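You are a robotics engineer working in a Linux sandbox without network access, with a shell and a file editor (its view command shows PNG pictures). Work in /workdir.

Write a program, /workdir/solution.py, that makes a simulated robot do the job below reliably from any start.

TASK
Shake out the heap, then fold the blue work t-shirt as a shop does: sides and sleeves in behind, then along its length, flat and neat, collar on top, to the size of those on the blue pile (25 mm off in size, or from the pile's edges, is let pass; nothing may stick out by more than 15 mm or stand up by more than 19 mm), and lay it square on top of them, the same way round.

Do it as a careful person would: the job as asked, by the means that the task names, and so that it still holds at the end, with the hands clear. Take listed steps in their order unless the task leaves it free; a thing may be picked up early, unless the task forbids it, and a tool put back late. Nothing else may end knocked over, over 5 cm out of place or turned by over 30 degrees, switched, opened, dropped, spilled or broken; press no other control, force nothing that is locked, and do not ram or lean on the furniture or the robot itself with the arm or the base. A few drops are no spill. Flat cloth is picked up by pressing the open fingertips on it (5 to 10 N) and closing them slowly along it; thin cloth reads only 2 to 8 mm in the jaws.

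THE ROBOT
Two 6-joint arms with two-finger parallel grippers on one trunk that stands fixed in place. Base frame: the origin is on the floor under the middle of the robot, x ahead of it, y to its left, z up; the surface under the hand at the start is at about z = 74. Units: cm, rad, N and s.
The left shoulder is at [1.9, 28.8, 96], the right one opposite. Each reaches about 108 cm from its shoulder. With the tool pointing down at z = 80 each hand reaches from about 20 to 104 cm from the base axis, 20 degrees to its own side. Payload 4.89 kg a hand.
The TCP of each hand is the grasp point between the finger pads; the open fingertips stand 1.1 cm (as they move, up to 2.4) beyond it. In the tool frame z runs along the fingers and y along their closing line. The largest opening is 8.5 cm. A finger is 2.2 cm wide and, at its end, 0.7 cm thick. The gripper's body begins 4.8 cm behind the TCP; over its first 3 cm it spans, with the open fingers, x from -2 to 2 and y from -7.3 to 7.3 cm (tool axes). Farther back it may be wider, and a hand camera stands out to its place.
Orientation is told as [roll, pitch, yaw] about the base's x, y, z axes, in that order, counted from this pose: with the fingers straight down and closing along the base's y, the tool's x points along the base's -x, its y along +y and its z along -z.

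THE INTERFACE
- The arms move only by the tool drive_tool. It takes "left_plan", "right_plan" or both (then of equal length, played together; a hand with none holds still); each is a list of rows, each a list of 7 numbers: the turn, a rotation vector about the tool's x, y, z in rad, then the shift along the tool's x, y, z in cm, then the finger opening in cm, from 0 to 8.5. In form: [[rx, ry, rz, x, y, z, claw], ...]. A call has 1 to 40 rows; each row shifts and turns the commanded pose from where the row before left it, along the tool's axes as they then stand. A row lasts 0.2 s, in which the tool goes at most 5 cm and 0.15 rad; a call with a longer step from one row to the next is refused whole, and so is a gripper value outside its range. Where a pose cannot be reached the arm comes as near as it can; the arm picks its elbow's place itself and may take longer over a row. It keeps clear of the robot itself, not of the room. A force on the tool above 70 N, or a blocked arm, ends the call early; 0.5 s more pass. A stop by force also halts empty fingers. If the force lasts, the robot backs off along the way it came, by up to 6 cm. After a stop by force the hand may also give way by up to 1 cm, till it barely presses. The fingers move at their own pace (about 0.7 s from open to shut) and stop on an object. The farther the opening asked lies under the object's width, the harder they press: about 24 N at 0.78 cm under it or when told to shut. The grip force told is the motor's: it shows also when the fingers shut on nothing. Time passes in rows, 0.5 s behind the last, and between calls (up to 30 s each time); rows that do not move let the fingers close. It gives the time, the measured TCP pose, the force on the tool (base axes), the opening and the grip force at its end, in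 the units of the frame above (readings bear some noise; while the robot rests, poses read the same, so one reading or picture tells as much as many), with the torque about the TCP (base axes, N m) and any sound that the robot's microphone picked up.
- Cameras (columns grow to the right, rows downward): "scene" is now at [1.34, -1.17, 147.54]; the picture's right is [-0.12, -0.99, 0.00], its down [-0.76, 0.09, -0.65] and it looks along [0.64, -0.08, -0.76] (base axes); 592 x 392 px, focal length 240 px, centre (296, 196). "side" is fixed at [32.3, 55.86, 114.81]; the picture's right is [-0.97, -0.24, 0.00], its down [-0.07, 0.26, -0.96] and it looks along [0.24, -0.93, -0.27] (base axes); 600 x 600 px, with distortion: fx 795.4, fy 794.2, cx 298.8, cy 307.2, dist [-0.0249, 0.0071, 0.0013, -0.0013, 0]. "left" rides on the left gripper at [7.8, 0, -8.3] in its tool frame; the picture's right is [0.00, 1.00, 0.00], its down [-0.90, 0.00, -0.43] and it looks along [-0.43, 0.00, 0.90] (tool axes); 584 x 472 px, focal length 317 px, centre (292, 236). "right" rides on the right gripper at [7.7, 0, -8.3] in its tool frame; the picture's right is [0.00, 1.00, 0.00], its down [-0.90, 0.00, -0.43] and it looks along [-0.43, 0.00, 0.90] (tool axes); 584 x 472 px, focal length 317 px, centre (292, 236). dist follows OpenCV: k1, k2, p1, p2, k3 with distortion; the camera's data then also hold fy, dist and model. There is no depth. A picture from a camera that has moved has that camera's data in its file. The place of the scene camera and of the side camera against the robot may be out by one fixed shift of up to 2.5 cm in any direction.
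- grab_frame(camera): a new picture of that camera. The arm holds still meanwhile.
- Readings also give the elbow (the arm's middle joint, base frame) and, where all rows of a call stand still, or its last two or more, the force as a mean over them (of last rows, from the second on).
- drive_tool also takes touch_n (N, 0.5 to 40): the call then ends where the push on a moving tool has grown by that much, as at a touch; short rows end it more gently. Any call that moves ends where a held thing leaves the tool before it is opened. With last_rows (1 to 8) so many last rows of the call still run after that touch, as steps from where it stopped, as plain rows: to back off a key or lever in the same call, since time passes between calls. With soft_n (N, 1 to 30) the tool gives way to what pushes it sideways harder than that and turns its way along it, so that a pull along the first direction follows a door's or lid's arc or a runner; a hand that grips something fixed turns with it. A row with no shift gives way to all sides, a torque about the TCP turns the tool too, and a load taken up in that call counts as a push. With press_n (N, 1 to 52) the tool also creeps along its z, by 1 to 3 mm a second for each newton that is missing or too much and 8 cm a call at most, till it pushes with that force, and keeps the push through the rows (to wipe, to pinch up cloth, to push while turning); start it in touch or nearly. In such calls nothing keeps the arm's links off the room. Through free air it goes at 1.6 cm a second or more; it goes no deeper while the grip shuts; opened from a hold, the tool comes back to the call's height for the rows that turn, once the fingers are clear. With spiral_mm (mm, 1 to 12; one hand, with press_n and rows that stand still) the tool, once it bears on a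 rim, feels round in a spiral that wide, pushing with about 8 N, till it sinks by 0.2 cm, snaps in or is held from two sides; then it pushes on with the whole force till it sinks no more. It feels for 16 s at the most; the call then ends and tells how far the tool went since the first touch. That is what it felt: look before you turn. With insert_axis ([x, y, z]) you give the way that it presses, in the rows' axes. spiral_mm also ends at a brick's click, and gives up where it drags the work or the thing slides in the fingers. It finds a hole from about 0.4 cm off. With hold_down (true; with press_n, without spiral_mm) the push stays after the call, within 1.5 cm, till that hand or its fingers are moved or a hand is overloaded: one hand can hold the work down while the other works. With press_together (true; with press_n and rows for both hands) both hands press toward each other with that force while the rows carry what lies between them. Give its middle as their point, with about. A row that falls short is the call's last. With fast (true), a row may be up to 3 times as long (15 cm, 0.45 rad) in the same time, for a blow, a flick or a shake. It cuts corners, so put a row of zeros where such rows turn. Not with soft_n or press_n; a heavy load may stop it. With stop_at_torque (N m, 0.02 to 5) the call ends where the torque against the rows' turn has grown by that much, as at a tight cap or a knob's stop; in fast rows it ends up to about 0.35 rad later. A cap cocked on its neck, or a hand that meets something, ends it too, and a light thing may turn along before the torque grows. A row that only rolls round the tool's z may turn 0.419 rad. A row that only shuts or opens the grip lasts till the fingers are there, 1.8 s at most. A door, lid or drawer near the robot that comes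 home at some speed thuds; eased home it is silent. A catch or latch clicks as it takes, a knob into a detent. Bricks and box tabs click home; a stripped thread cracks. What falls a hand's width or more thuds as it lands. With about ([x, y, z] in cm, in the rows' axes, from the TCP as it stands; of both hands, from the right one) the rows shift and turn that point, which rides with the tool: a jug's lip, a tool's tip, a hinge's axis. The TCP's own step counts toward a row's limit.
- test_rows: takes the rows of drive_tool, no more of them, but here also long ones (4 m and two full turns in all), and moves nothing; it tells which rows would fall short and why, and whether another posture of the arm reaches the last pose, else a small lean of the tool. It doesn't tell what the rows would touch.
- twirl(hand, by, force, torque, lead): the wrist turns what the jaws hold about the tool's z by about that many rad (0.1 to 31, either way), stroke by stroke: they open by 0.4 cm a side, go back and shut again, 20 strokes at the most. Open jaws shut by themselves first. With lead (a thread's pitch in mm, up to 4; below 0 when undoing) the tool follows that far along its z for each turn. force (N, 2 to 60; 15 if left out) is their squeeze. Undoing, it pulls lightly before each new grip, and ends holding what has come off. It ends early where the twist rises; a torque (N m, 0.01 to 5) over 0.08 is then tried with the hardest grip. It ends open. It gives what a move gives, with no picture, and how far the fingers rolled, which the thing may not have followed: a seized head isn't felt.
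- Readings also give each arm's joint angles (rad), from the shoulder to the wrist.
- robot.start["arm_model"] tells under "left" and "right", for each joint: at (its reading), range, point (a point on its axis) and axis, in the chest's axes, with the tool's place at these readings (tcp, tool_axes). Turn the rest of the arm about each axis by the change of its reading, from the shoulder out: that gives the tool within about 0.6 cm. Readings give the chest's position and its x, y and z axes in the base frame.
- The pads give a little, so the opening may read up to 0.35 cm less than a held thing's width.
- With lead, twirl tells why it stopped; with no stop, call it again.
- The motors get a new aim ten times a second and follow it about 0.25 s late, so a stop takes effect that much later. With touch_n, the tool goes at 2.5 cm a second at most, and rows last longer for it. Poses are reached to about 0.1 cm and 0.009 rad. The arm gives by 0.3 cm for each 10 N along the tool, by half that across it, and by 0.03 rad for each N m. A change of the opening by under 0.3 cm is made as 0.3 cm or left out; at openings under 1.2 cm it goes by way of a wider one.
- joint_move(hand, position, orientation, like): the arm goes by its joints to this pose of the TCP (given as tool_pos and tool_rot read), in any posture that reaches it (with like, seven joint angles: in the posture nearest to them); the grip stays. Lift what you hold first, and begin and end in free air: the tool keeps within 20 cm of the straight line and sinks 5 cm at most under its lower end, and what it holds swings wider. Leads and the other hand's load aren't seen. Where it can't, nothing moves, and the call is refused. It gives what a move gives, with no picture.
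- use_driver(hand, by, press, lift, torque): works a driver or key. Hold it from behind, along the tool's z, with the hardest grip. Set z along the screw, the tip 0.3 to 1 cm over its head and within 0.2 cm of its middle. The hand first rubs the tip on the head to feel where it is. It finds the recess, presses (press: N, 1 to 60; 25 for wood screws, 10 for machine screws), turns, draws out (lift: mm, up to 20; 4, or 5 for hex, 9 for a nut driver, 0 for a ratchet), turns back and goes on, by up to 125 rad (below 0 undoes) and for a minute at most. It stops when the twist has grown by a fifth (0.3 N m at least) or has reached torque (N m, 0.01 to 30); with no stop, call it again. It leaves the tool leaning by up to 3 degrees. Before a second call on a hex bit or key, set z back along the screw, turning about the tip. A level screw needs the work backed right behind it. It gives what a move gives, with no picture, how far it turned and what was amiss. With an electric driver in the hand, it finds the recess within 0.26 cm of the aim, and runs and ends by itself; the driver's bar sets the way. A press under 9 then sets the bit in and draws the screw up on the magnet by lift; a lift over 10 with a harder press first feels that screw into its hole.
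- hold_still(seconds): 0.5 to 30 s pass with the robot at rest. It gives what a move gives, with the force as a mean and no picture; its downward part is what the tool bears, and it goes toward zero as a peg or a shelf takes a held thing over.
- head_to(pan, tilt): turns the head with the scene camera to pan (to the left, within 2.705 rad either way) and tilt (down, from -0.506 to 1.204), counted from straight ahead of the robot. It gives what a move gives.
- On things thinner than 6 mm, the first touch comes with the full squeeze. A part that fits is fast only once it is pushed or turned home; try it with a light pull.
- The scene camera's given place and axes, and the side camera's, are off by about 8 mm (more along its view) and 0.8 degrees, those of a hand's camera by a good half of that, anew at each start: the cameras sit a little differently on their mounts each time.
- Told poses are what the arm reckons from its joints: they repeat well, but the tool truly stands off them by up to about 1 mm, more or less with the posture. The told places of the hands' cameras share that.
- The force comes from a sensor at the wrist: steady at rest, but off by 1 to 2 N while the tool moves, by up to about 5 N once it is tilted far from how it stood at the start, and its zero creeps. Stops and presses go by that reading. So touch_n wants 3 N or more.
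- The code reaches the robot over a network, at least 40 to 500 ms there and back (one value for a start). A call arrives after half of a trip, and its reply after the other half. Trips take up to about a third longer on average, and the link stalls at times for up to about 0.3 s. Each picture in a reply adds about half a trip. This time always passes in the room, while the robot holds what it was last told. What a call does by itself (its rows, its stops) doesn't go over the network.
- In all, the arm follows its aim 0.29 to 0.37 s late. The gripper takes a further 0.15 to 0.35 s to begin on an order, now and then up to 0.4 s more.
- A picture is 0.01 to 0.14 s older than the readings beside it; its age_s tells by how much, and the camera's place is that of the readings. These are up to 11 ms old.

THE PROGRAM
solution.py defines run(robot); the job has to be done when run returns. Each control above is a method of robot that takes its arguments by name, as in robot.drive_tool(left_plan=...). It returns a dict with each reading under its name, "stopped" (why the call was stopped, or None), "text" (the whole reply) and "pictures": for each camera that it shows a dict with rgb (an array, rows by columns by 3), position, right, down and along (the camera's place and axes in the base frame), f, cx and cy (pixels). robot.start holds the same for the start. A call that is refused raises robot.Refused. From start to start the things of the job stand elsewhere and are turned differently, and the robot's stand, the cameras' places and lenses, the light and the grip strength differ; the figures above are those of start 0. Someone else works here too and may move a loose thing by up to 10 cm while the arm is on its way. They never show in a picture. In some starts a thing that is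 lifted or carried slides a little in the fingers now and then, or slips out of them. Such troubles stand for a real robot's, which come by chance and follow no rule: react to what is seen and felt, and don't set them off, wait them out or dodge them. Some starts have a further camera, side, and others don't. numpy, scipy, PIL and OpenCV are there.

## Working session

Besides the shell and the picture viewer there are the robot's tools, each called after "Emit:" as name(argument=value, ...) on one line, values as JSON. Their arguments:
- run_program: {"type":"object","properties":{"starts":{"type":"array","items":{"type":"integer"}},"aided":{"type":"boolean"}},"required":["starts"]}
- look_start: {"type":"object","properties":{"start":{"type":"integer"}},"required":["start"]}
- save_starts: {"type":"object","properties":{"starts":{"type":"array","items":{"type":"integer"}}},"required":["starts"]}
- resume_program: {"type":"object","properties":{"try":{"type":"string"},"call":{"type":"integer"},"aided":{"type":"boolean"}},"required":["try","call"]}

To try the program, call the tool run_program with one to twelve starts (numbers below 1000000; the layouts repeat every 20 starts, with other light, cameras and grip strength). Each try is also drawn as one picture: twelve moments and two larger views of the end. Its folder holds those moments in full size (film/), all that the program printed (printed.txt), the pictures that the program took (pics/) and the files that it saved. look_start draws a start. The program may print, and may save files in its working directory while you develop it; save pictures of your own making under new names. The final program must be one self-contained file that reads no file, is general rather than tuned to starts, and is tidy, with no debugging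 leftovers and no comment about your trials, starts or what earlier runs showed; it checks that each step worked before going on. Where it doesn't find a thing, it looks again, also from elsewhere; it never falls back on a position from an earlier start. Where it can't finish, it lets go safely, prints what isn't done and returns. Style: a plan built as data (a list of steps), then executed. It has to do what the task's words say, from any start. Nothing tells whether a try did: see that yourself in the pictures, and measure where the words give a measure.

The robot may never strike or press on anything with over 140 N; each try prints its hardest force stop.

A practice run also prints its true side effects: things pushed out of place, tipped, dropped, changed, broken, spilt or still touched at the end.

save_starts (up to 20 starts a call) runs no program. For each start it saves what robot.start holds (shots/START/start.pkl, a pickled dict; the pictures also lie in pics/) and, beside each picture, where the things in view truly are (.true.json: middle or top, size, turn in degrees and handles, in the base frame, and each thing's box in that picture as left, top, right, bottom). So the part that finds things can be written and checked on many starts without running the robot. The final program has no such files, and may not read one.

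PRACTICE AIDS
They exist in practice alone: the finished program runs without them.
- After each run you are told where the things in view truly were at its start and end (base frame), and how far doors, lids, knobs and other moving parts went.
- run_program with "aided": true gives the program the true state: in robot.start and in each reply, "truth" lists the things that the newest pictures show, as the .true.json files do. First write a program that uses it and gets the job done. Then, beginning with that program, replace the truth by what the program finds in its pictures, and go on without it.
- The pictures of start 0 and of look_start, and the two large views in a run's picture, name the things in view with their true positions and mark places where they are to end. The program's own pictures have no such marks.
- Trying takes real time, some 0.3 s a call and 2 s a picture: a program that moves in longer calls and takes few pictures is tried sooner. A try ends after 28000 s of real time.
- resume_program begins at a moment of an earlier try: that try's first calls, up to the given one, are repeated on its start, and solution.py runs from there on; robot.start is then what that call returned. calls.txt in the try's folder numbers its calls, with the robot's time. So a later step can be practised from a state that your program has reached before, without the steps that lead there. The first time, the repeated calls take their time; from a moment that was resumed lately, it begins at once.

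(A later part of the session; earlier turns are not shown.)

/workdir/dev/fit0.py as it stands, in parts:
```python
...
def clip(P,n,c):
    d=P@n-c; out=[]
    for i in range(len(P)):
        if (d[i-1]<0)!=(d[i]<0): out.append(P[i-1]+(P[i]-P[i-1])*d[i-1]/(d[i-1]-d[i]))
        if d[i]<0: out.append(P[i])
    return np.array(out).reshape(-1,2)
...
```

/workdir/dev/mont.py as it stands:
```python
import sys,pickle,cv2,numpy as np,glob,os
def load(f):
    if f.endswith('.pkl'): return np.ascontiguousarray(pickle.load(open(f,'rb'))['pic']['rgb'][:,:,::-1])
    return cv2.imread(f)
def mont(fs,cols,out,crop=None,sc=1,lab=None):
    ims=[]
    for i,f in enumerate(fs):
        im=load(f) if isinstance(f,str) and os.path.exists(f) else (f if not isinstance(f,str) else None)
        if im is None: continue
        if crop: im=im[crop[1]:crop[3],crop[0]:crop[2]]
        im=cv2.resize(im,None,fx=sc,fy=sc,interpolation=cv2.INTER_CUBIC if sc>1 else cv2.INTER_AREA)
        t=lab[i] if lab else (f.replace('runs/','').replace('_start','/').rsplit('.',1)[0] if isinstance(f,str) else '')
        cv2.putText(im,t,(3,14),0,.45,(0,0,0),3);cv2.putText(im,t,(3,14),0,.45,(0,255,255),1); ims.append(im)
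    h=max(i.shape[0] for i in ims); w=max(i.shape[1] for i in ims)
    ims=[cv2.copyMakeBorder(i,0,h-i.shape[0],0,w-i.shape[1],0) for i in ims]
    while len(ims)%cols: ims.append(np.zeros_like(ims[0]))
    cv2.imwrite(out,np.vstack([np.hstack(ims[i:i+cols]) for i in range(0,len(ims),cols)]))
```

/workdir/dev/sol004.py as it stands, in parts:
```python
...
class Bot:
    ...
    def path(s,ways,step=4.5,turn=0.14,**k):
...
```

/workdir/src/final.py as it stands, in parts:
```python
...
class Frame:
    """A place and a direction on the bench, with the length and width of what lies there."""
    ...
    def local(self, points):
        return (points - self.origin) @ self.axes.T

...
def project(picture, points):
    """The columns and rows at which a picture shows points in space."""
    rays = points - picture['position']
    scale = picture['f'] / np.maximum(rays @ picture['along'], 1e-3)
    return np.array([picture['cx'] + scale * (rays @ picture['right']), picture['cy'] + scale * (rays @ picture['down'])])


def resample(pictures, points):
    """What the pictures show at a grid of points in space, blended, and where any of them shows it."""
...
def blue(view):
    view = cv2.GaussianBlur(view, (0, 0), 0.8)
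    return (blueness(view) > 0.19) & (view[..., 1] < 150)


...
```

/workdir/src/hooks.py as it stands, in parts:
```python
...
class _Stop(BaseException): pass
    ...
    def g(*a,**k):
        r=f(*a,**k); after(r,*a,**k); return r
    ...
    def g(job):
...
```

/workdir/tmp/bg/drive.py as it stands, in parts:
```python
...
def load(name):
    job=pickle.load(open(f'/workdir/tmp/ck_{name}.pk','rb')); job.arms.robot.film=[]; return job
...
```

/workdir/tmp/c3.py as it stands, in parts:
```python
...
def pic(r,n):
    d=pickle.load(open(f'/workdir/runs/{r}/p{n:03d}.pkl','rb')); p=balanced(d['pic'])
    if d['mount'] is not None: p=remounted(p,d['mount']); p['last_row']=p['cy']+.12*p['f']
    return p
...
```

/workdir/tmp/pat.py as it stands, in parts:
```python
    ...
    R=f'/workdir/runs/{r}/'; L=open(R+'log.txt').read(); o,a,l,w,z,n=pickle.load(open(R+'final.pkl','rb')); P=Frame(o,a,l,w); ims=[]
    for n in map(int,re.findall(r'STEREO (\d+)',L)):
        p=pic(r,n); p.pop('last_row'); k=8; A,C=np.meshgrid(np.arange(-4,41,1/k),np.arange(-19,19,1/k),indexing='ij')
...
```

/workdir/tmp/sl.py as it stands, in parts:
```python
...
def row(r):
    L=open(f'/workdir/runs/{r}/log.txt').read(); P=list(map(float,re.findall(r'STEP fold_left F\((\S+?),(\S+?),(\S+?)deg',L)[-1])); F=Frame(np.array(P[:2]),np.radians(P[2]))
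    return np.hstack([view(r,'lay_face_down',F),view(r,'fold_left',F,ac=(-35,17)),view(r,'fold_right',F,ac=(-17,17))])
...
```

View /workdir/tmp/b.png

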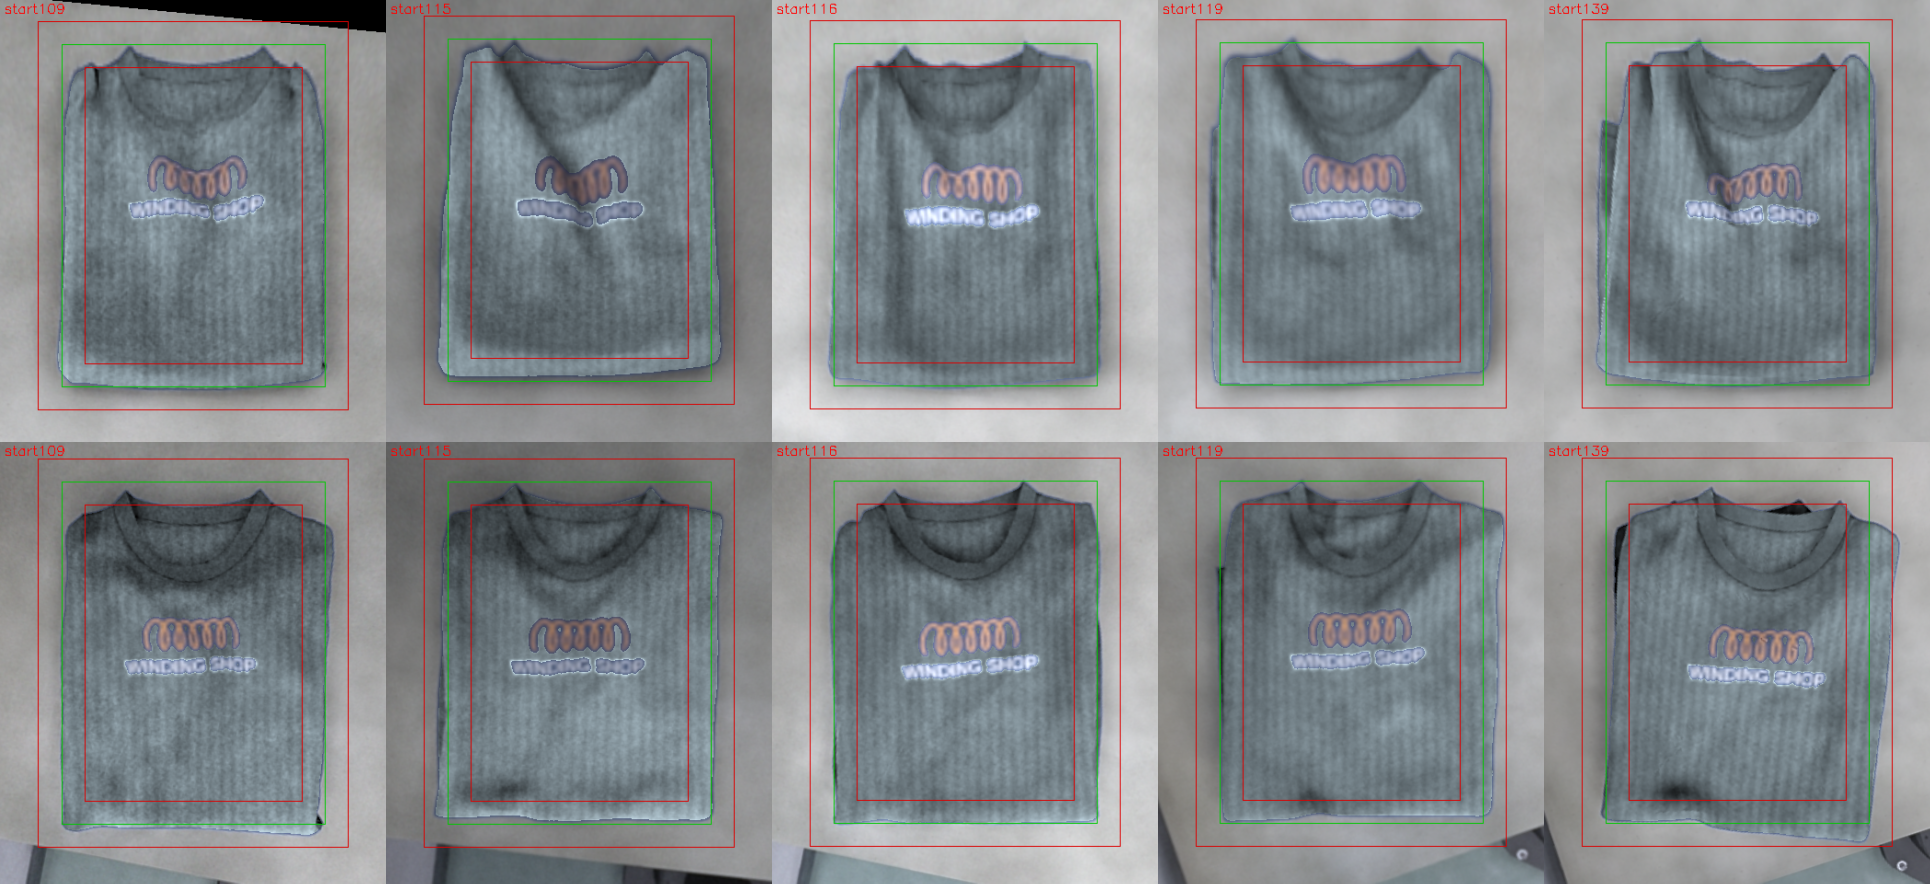

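View /workdir/tmp/c.png

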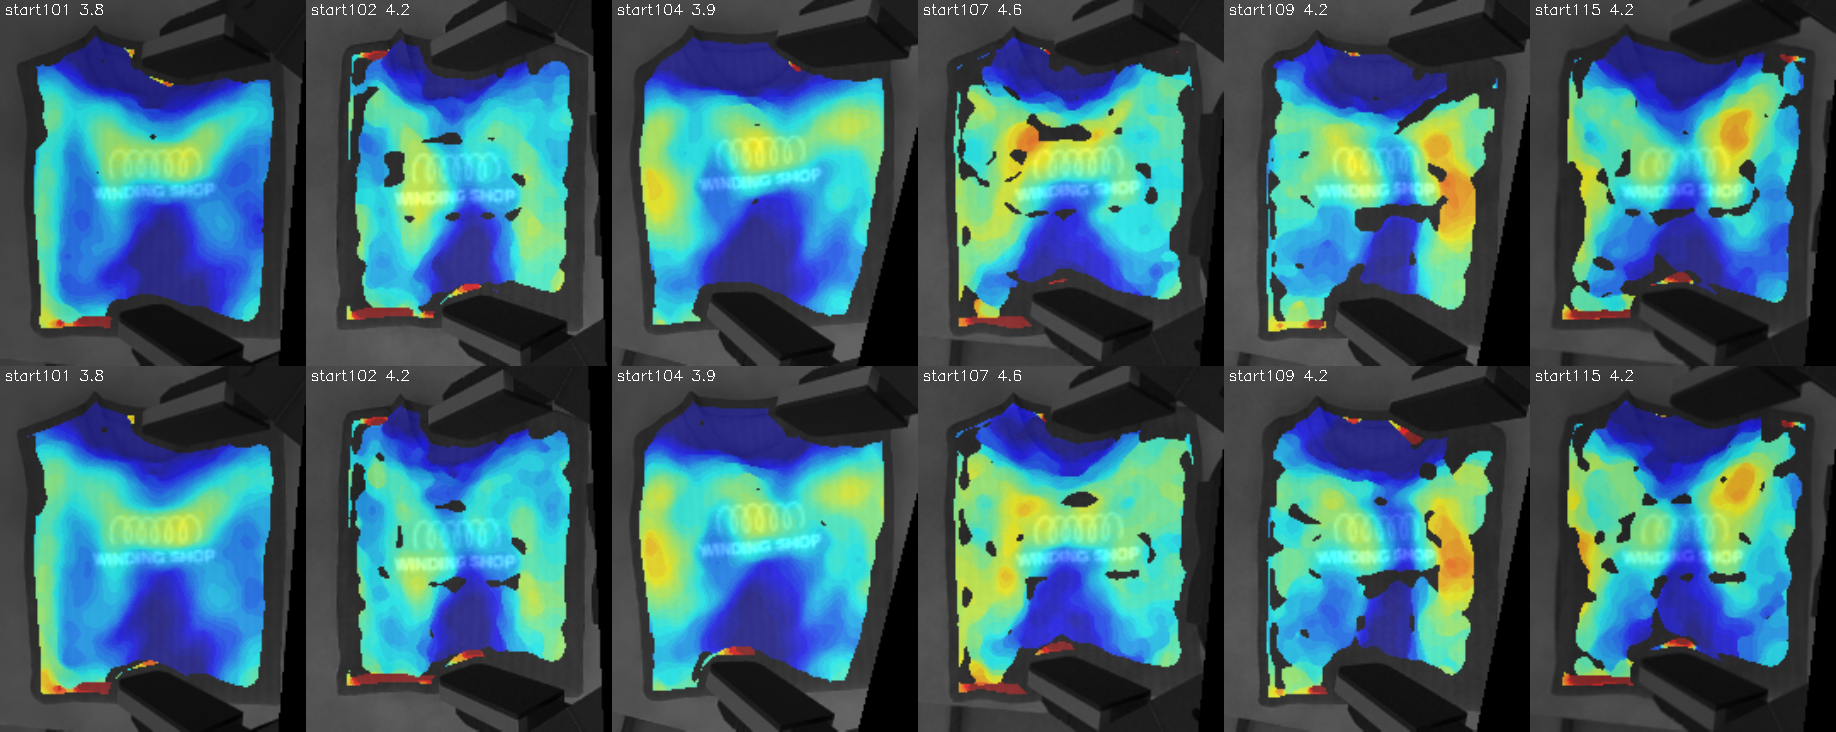

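View /workdir/tmp/a.png

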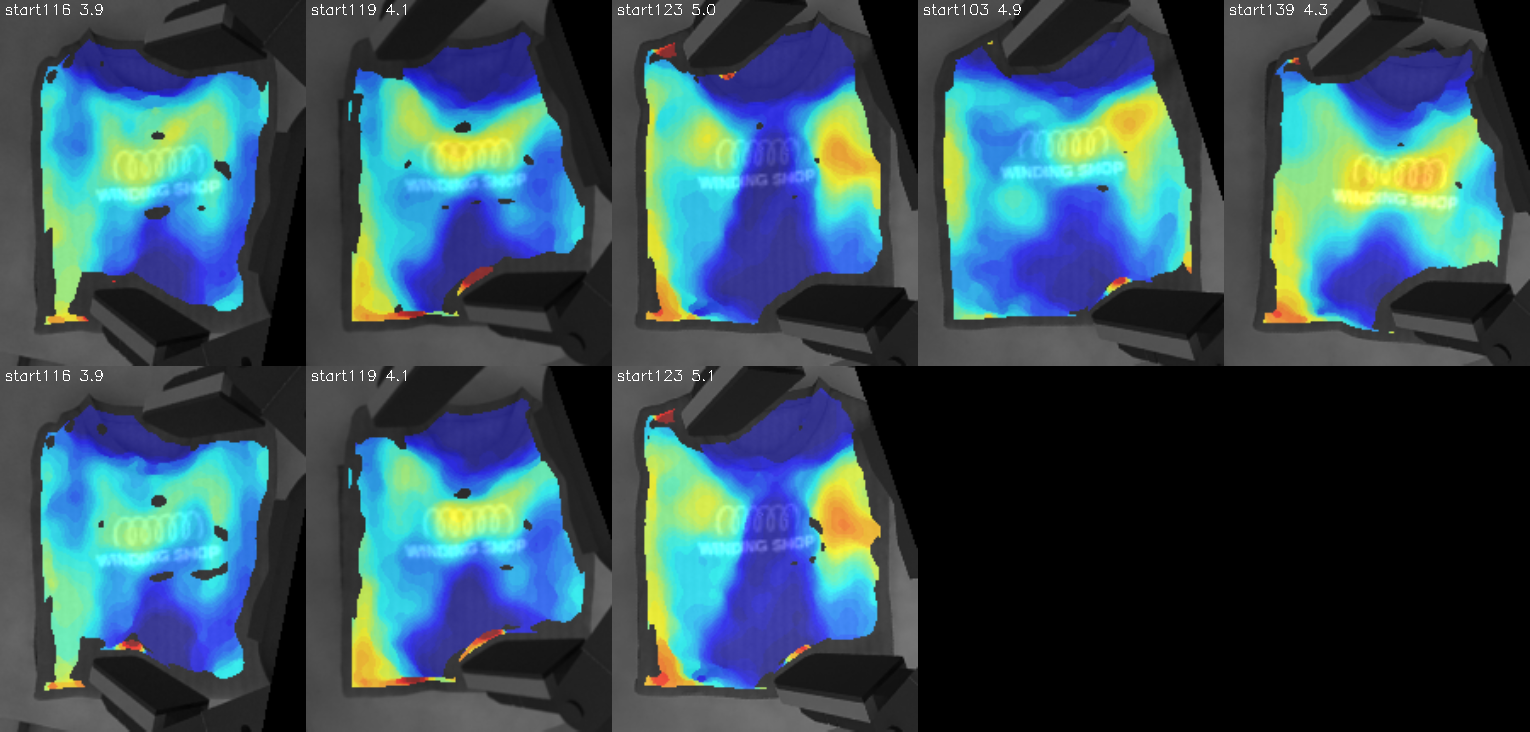

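```bash
cd /workdir; cat tmp/sl.py; cat tmp/stage.py; python tmp/stage.py 024 "[101,102,103,104,107,109,115,116,119,123,139]" lay_face_down 6 "dict(k=4,y=(-50,32))"
```

```text
import sys,glob,os,re; sys.path.insert(0,'/workdir/tmp'); sys.path.insert(0,'/workdir/dev')
from c3 import *
def view(r,tag,F,k=8,ac=(-35,35),al=(-2,33)):
    fs=sorted(glob.glob(f'/workdir/runs/{r}/v*_{tag}.pkl')); A,C=np.meshgrid(np.arange(al[1],al[0],-1/k),np.arange(ac[1],ac[0],-1/k),indexing='ij')
    if not fs: return np.zeros(A.shape+(3,),'u1')
    n=int(fs[-1].split('/')[-1][1:4]); v,ok=resample([pic(r,n-2),pic(r,n)],np.dstack([F.origin+np.dstack([A,C])@F.axes,A*0+74.8])); b=blue(v); g=v.mean(2); m=np.median(g[b])
    im=np.where(b[...,None],np.clip(128+(g-m)/m*128*2,0,255)[...,None]*[1,.95,.85],v[...,::-1]).clip(0,255).astype('u1').copy(); cv2.putText(im,r[4:],(4,14),0,.5,(0,0,255),1); return im
def row(r):
    L=open(f'/workdir/runs/{r}/log.txt').read(); P=list(map(float,re.findall(r'STEP fold_left F\((\S+?),(\S+?),(\S+?)deg',L)[-1])); F=Frame(np.array(P[:2]),np.radians(P[2]))
    return np.hstack([view(r,'lay_face_down',F),view(r,'fold_left',F,ac=(-35,17)),view(r,'fold_right',F,ac=(-17,17))])
if __name__=='__main__': mont([row(r) for r in sys.argv[1:]],1,'/workdir/tmp/a.png')
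import sys,glob,re,os; sys.path.insert(0,'/workdir/dev')
from zoom import *
from mont import *
def stage(r,tag,k=5,x=(28,108),y=(-48,28),z=74.6,which=0):
    fs=sorted(glob.glob(f'/workdir/runs/{r}/v*_{tag}.pkl'))
    if len(fs)<=max(which,0): return np.zeros((int((x[1]-x[0])*k),int((y[1]-y[0])*k),3),'u1')
    n=int(fs[which].split('/')[-1][1:4]); im=zoom(r,(n-2,n),x=x,y=y,z=z,k=k); cv2.putText(im,f'{r[9:]} {tag} {n}',(40,14),0,.5,(0,0,255),1); return im
if __name__=='__main__':
    b=sys.argv[1]; ks=eval(sys.argv[2]); tags=sys.argv[3].split(','); kw=eval(sys.argv[5]) if len(sys.argv)>5 else {}
    mont([stage(f'{b}_start{k}',t,**kw) for k in ks for t in tags],int(sys.argv[4]),'/workdir/tmp/a.png')
```

View /workdir/tmp/a.png

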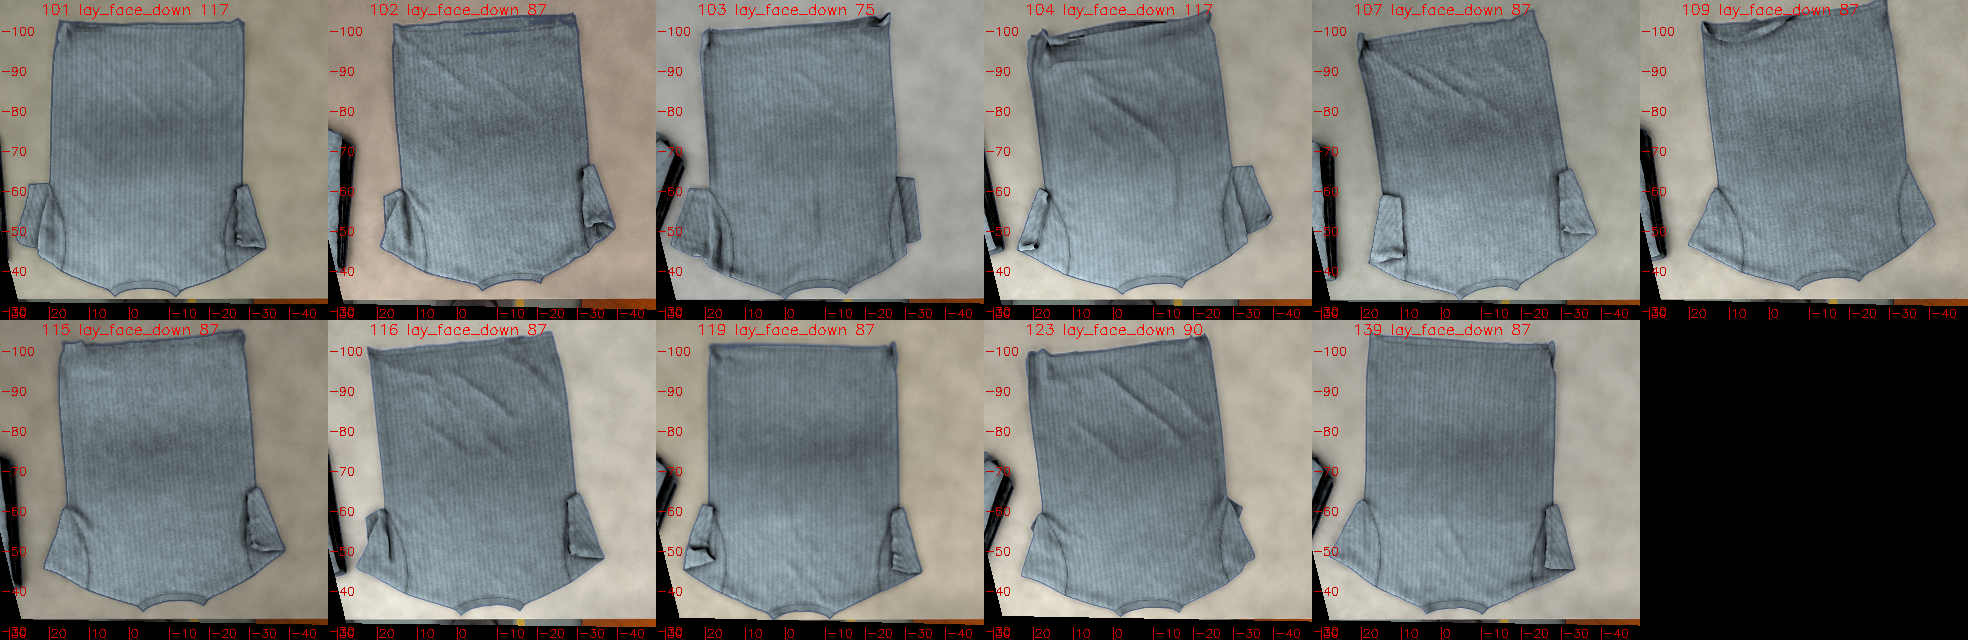

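```bash
cd /workdir; python - <<'E'
import sys; sys.path.insert(0,'tmp')
from sl import *
rs=[101,102,103,104,107,109,115,116,119,123,139]
mont([row(f'024_start{k}') for k in rs[:6]],2,'/workdir/tmp/a.png',sc=0.8)
mont([row(f'024_start{k}') for k in rs[6:]],2,'/workdir/tmp/b.png',sc=0.8)
E
for k in 101 102 103 104 107 109 115 116 119 123 139; do echo $k $(sed -n '/STEP lay_face_down/,$p' runs/024_start$k/log.txt | grep -E "pic left|STEP" | sed -E 's/#[0-9]+ pic left \[([0-9.]+),.*/\1/; s/STEP ([a-z_]+).*/\1/' | tr '\n' ' '); done
```

```text
101 lay_face_down 76.2 fold_left 77.2 fold_right 78.2 fold_length 78.2 lay_on_pile 81.7 81.7
102 lay_face_down 77.4 fold_left 77.6 fold_right 79.2 fold_length 78.7 lay_on_pile 82.0 82.0
103 lay_face_down 76.9 fold_left 76.9 fold_right 77.2 fold_length 79.1 lay_on_pile 82.7
104 lay_face_down 77.2 fold_left 78.2 fold_right 77.7 fold_length 78.4 lay_on_pile 81.7 81.7
107 lay_face_down 76.6 fold_left 77.8 fold_right 78.1 fold_length 79.1 lay_on_pile 82.3 82.3
109 lay_face_down 76.4 fold_left 76.7 fold_right 78.2 fold_length 78.1 lay_on_pile 82.0 82.0
115 lay_face_down 76.1 fold_left 77.2 fold_right 78.8 fold_length 78.1 lay_on_pile 82.0 82.0
116 lay_face_down 76.4 fold_left 77.1 fold_right 78.7 fold_length 78.3 lay_on_pile 81.8 81.8
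119 lay_face_down 76.6 fold_left 77.6 fold_right 77.9 fold_length 78.0 lay_on_pile 82.0 82.0
123 lay_face_down 76.2 fold_left 76.9 fold_right 77.3 fold_length 78.7 lay_on_pile 82.7 82.8
139 lay_face_down 76.6 fold_left 77.0 fold_right 78.3 fold_length 78.4 lay_on_pile 82.1
```

View /workdir/tmp/a.png

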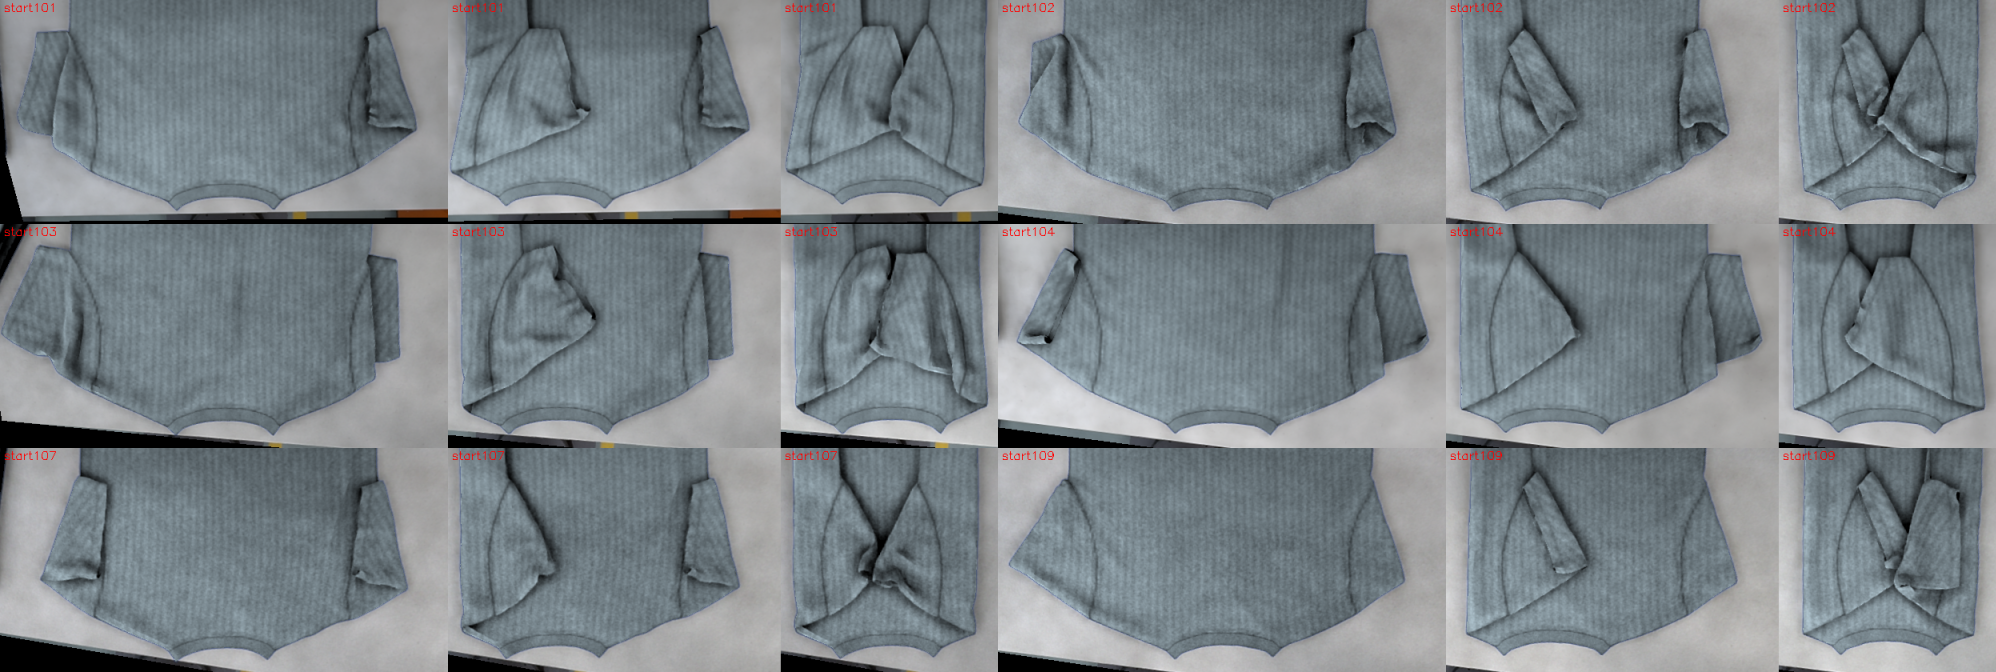

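View /workdir/tmp/b.png

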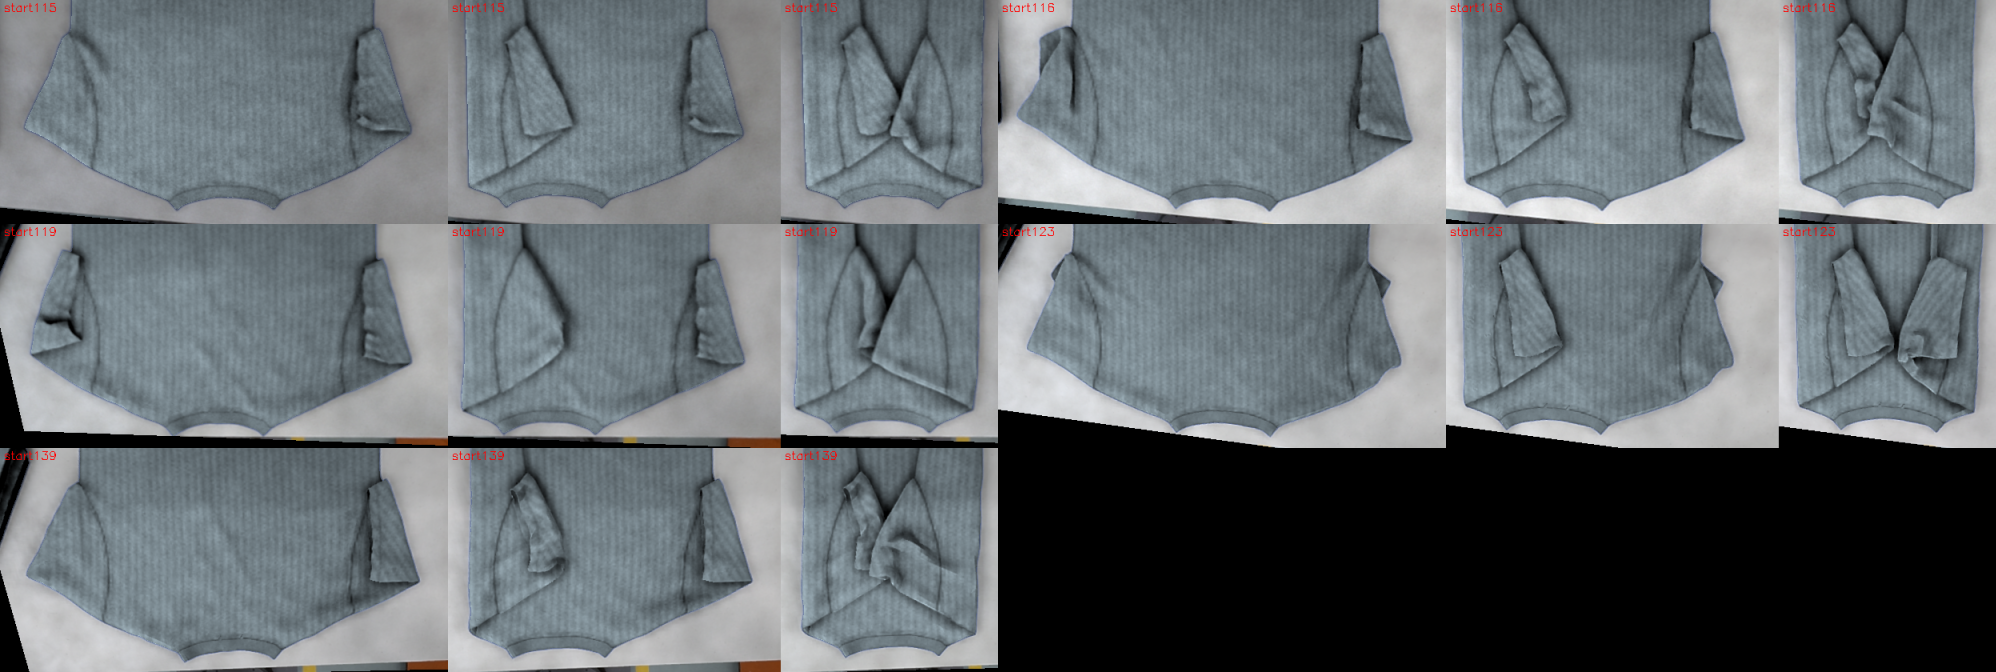

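```bash
cd /workdir; ls runs/024_start123 runs/024_start123/film | head -100 | tr '\n' ' '; for k in 101 102 103 104 107 109 115 116 119 123 139; do echo $k $(ls runs/024_start$k/film | grep -c side) $(ls runs/024_start$k/pics | grep -c side); done
```

```text
runs/024_start123: calls.txt film film.png final.pkl h039.jpg h047.jpg h057.jpg h072.jpg h084.jpg log.txt p003.pkl p005.pkl p010.pkl p012.pkl p014.pkl p016.pkl p018.pkl p020.pkl p022.pkl p024.pkl p026.pkl p028.pkl p030.pkl p032.pkl p035.pkl p039.pkl p041.pkl p043.pkl p047.pkl p049.pkl p051.pkl p057.pkl p061.pkl p063.pkl p072.pkl p076.pkl p078.pkl p084.pkl p088.pkl p090.pkl p092.pkl p099.pkl p102.pkl p104.pkl p106.pkl p113.pkl p115.pkl p118.pkl p120.pkl p126.pkl p128.pkl p130.pkl p132.pkl p142.pkl p144.pkl p146.pkl p148.pkl p150.pkl p153.pkl p155.pkl p157.pkl pics printed.txt solution.py texts.txt v032_shake_out.pkl v063_shake_out.pkl v078_take_hem.pkl v090_lay_face_down.pkl v104_fold_left.pkl v120_fold_right.pkl v128_fold_length.pkl  runs/024_start123/film: 00_0s.png 01_26s.png 02_51s.png 03_84s.png 04_100s.png 05_123s.png 06_156s.png 07_190s.png 08_230s.png 09_288s.png 10_345s.png 11_412s.png 101 0 2
102 0 2
103 0 2
104 0 2
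107 0 2
109 0 2
115 0 2
116 0 2
119 0 2
123 0 2
139 0 2
```

View /workdir/runs/024_start123/film.png

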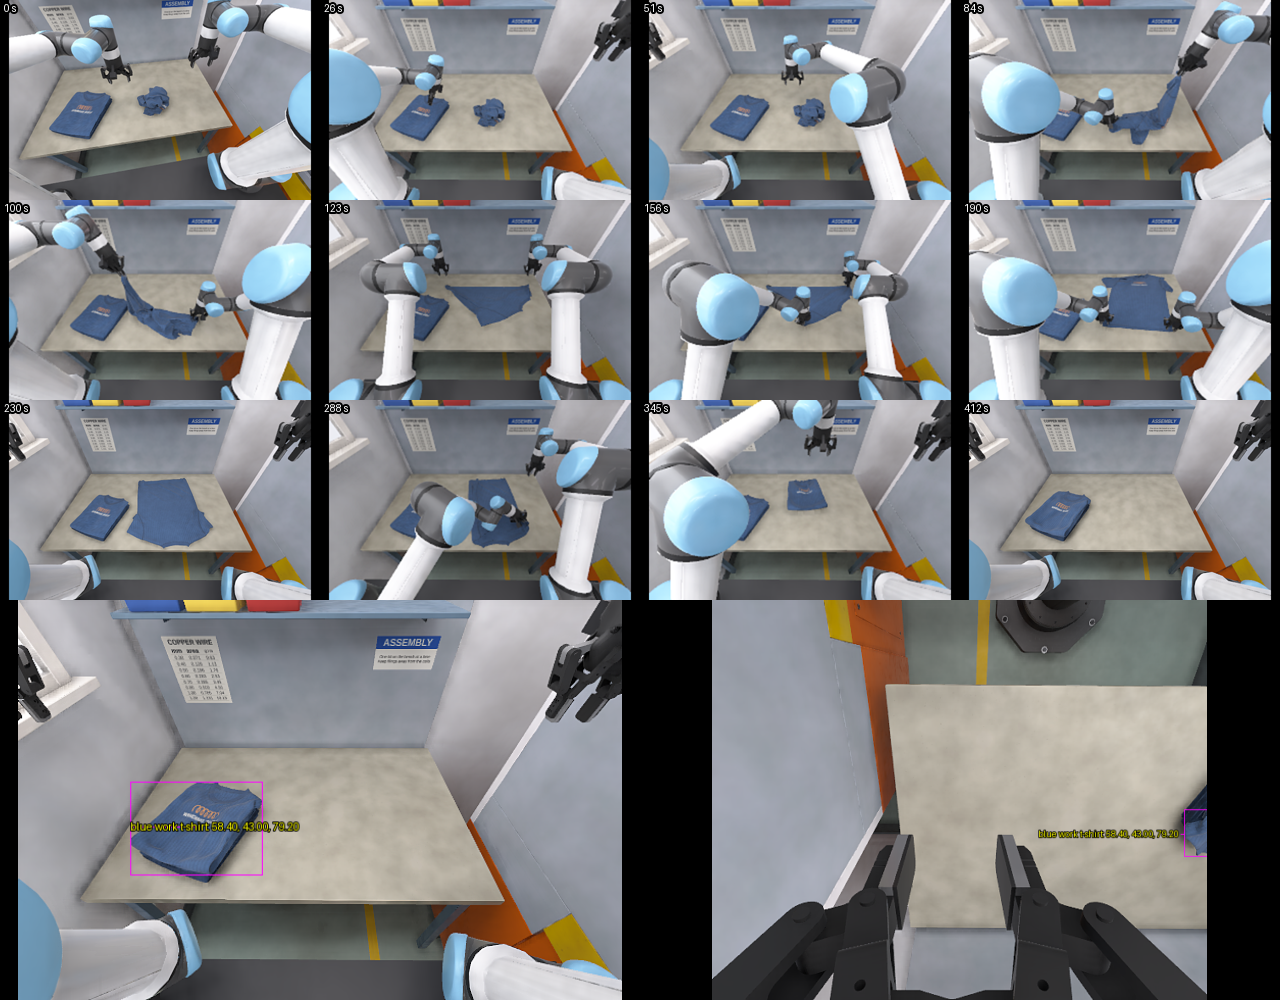

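```bash
cd /workdir; cat tmp/c3.py | head -20; cat > tmp/z1.py <<'E'
import sys,glob,os,re; sys.path.insert(0,'/workdir/tmp'); sys.path.insert(0,'/workdir/dev')
from c3 import *
o_=[]
for r in sys.argv[1:]:
    R=f'/workdir/runs/{r}/'; L=open(R+'log.txt').read(); o,a,l,w,z,n=pickle.load(open(R+'final.pkl','rb')); P=Frame(o,a,l,w)
    s=int(re.findall(r'STEREO (\d+)',L)[0])
    for m in (n-2,n,s-4,s):
        p=pic(r,m); p.pop('last_row',None); k=11; A,C=np.meshgrid(np.arange(20,42,1/k),np.arange(-20,20,1/k),indexing='ij')
        v,ok=resample([p],np.dstack([P.origin+np.dstack([A,C])@P.axes,A*0+z+2])); b=blue(v); g=v.mean(2); mm=np.median(g[b])
        im=np.where(b[...,None],np.clip(128+(g-mm)/mm*128*2,0,255)[...,None]*[1,.95,.85],v[...,::-1]).clip(0,255).astype('u1').copy()
        cv2.putText(im,r[4:]+' '+str(np.round(P.local(p['position'][:2]))),(4,14),0,.5,(0,0,255),1); o_.append(im)
mont(o_,4,'/workdir/tmp/a.png')
E
python tmp/z1.py 024_start123 024_start103 024_start107 024_start116
```

```text
import sys,glob,pickle,re; sys.path.insert(0,'/workdir/src'); sys.path.insert(0,'/workdir/dev')
import final as S; from final import *
from mont import mont
np.set_printoptions(legacy='1.25',precision=2,suppress=True,linewidth=220)
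def pic(r,n):
    d=pickle.load(open(f'/workdir/runs/{r}/p{n:03d}.pkl','rb')); p=balanced(d['pic'])
    if d['mount'] is not None: p=remounted(p,d['mount']); p['last_row']=p['cy']+.12*p['f']
    return p
if __name__=='__main__':
  ims=[]
  for k in (12,13,14,15,16,17,18,19,0,2,6,9):
    r=f'021_start{k}'; L=open(f'/workdir/runs/{r}/log.txt').read(); job=Job(None); job.pile_z=float(re.findall(r'  pile F.*\) (\S+)',L)[1])
    job.pile=P=see_pile(job,[pic(r,26),pic(r,28)]); s=f'{k} pile {P.length:.1f} {P.width:.1f}'
    for f in sorted(glob.glob(f'/workdir/runs/{r}/v*_fold_length.pkl'))[:1]:
        n=int(f.split('/')[-1][1:4]); view,cloth=shirt_in(job,[pic(r,n-2),pic(r,n)],75.5); F,m=collar_frame(cloth,np.pi); sp=print_spot(view,ndimage.binary_erosion(cloth,iterations=8))
        s+=f' packet {F.length:.1f} {F.width:.1f} {m:.2f} {F.local(sp)}'
    print(s)
    for f in sorted(glob.glob(f'/workdir/runs/{r}/h*.jpg'))[-1:]:
        n=int(f[-7:-4]); p=pic(r,n); im=p['rgb'].astype('u1')[:,:,::-1].copy(); b=blue(p['rgb']); im[b&~ndimage.binary_erosion(b)]=(0,255,255); ims.append(im)
  mont(ims,3,'/workdir/tmp/a.png')
```

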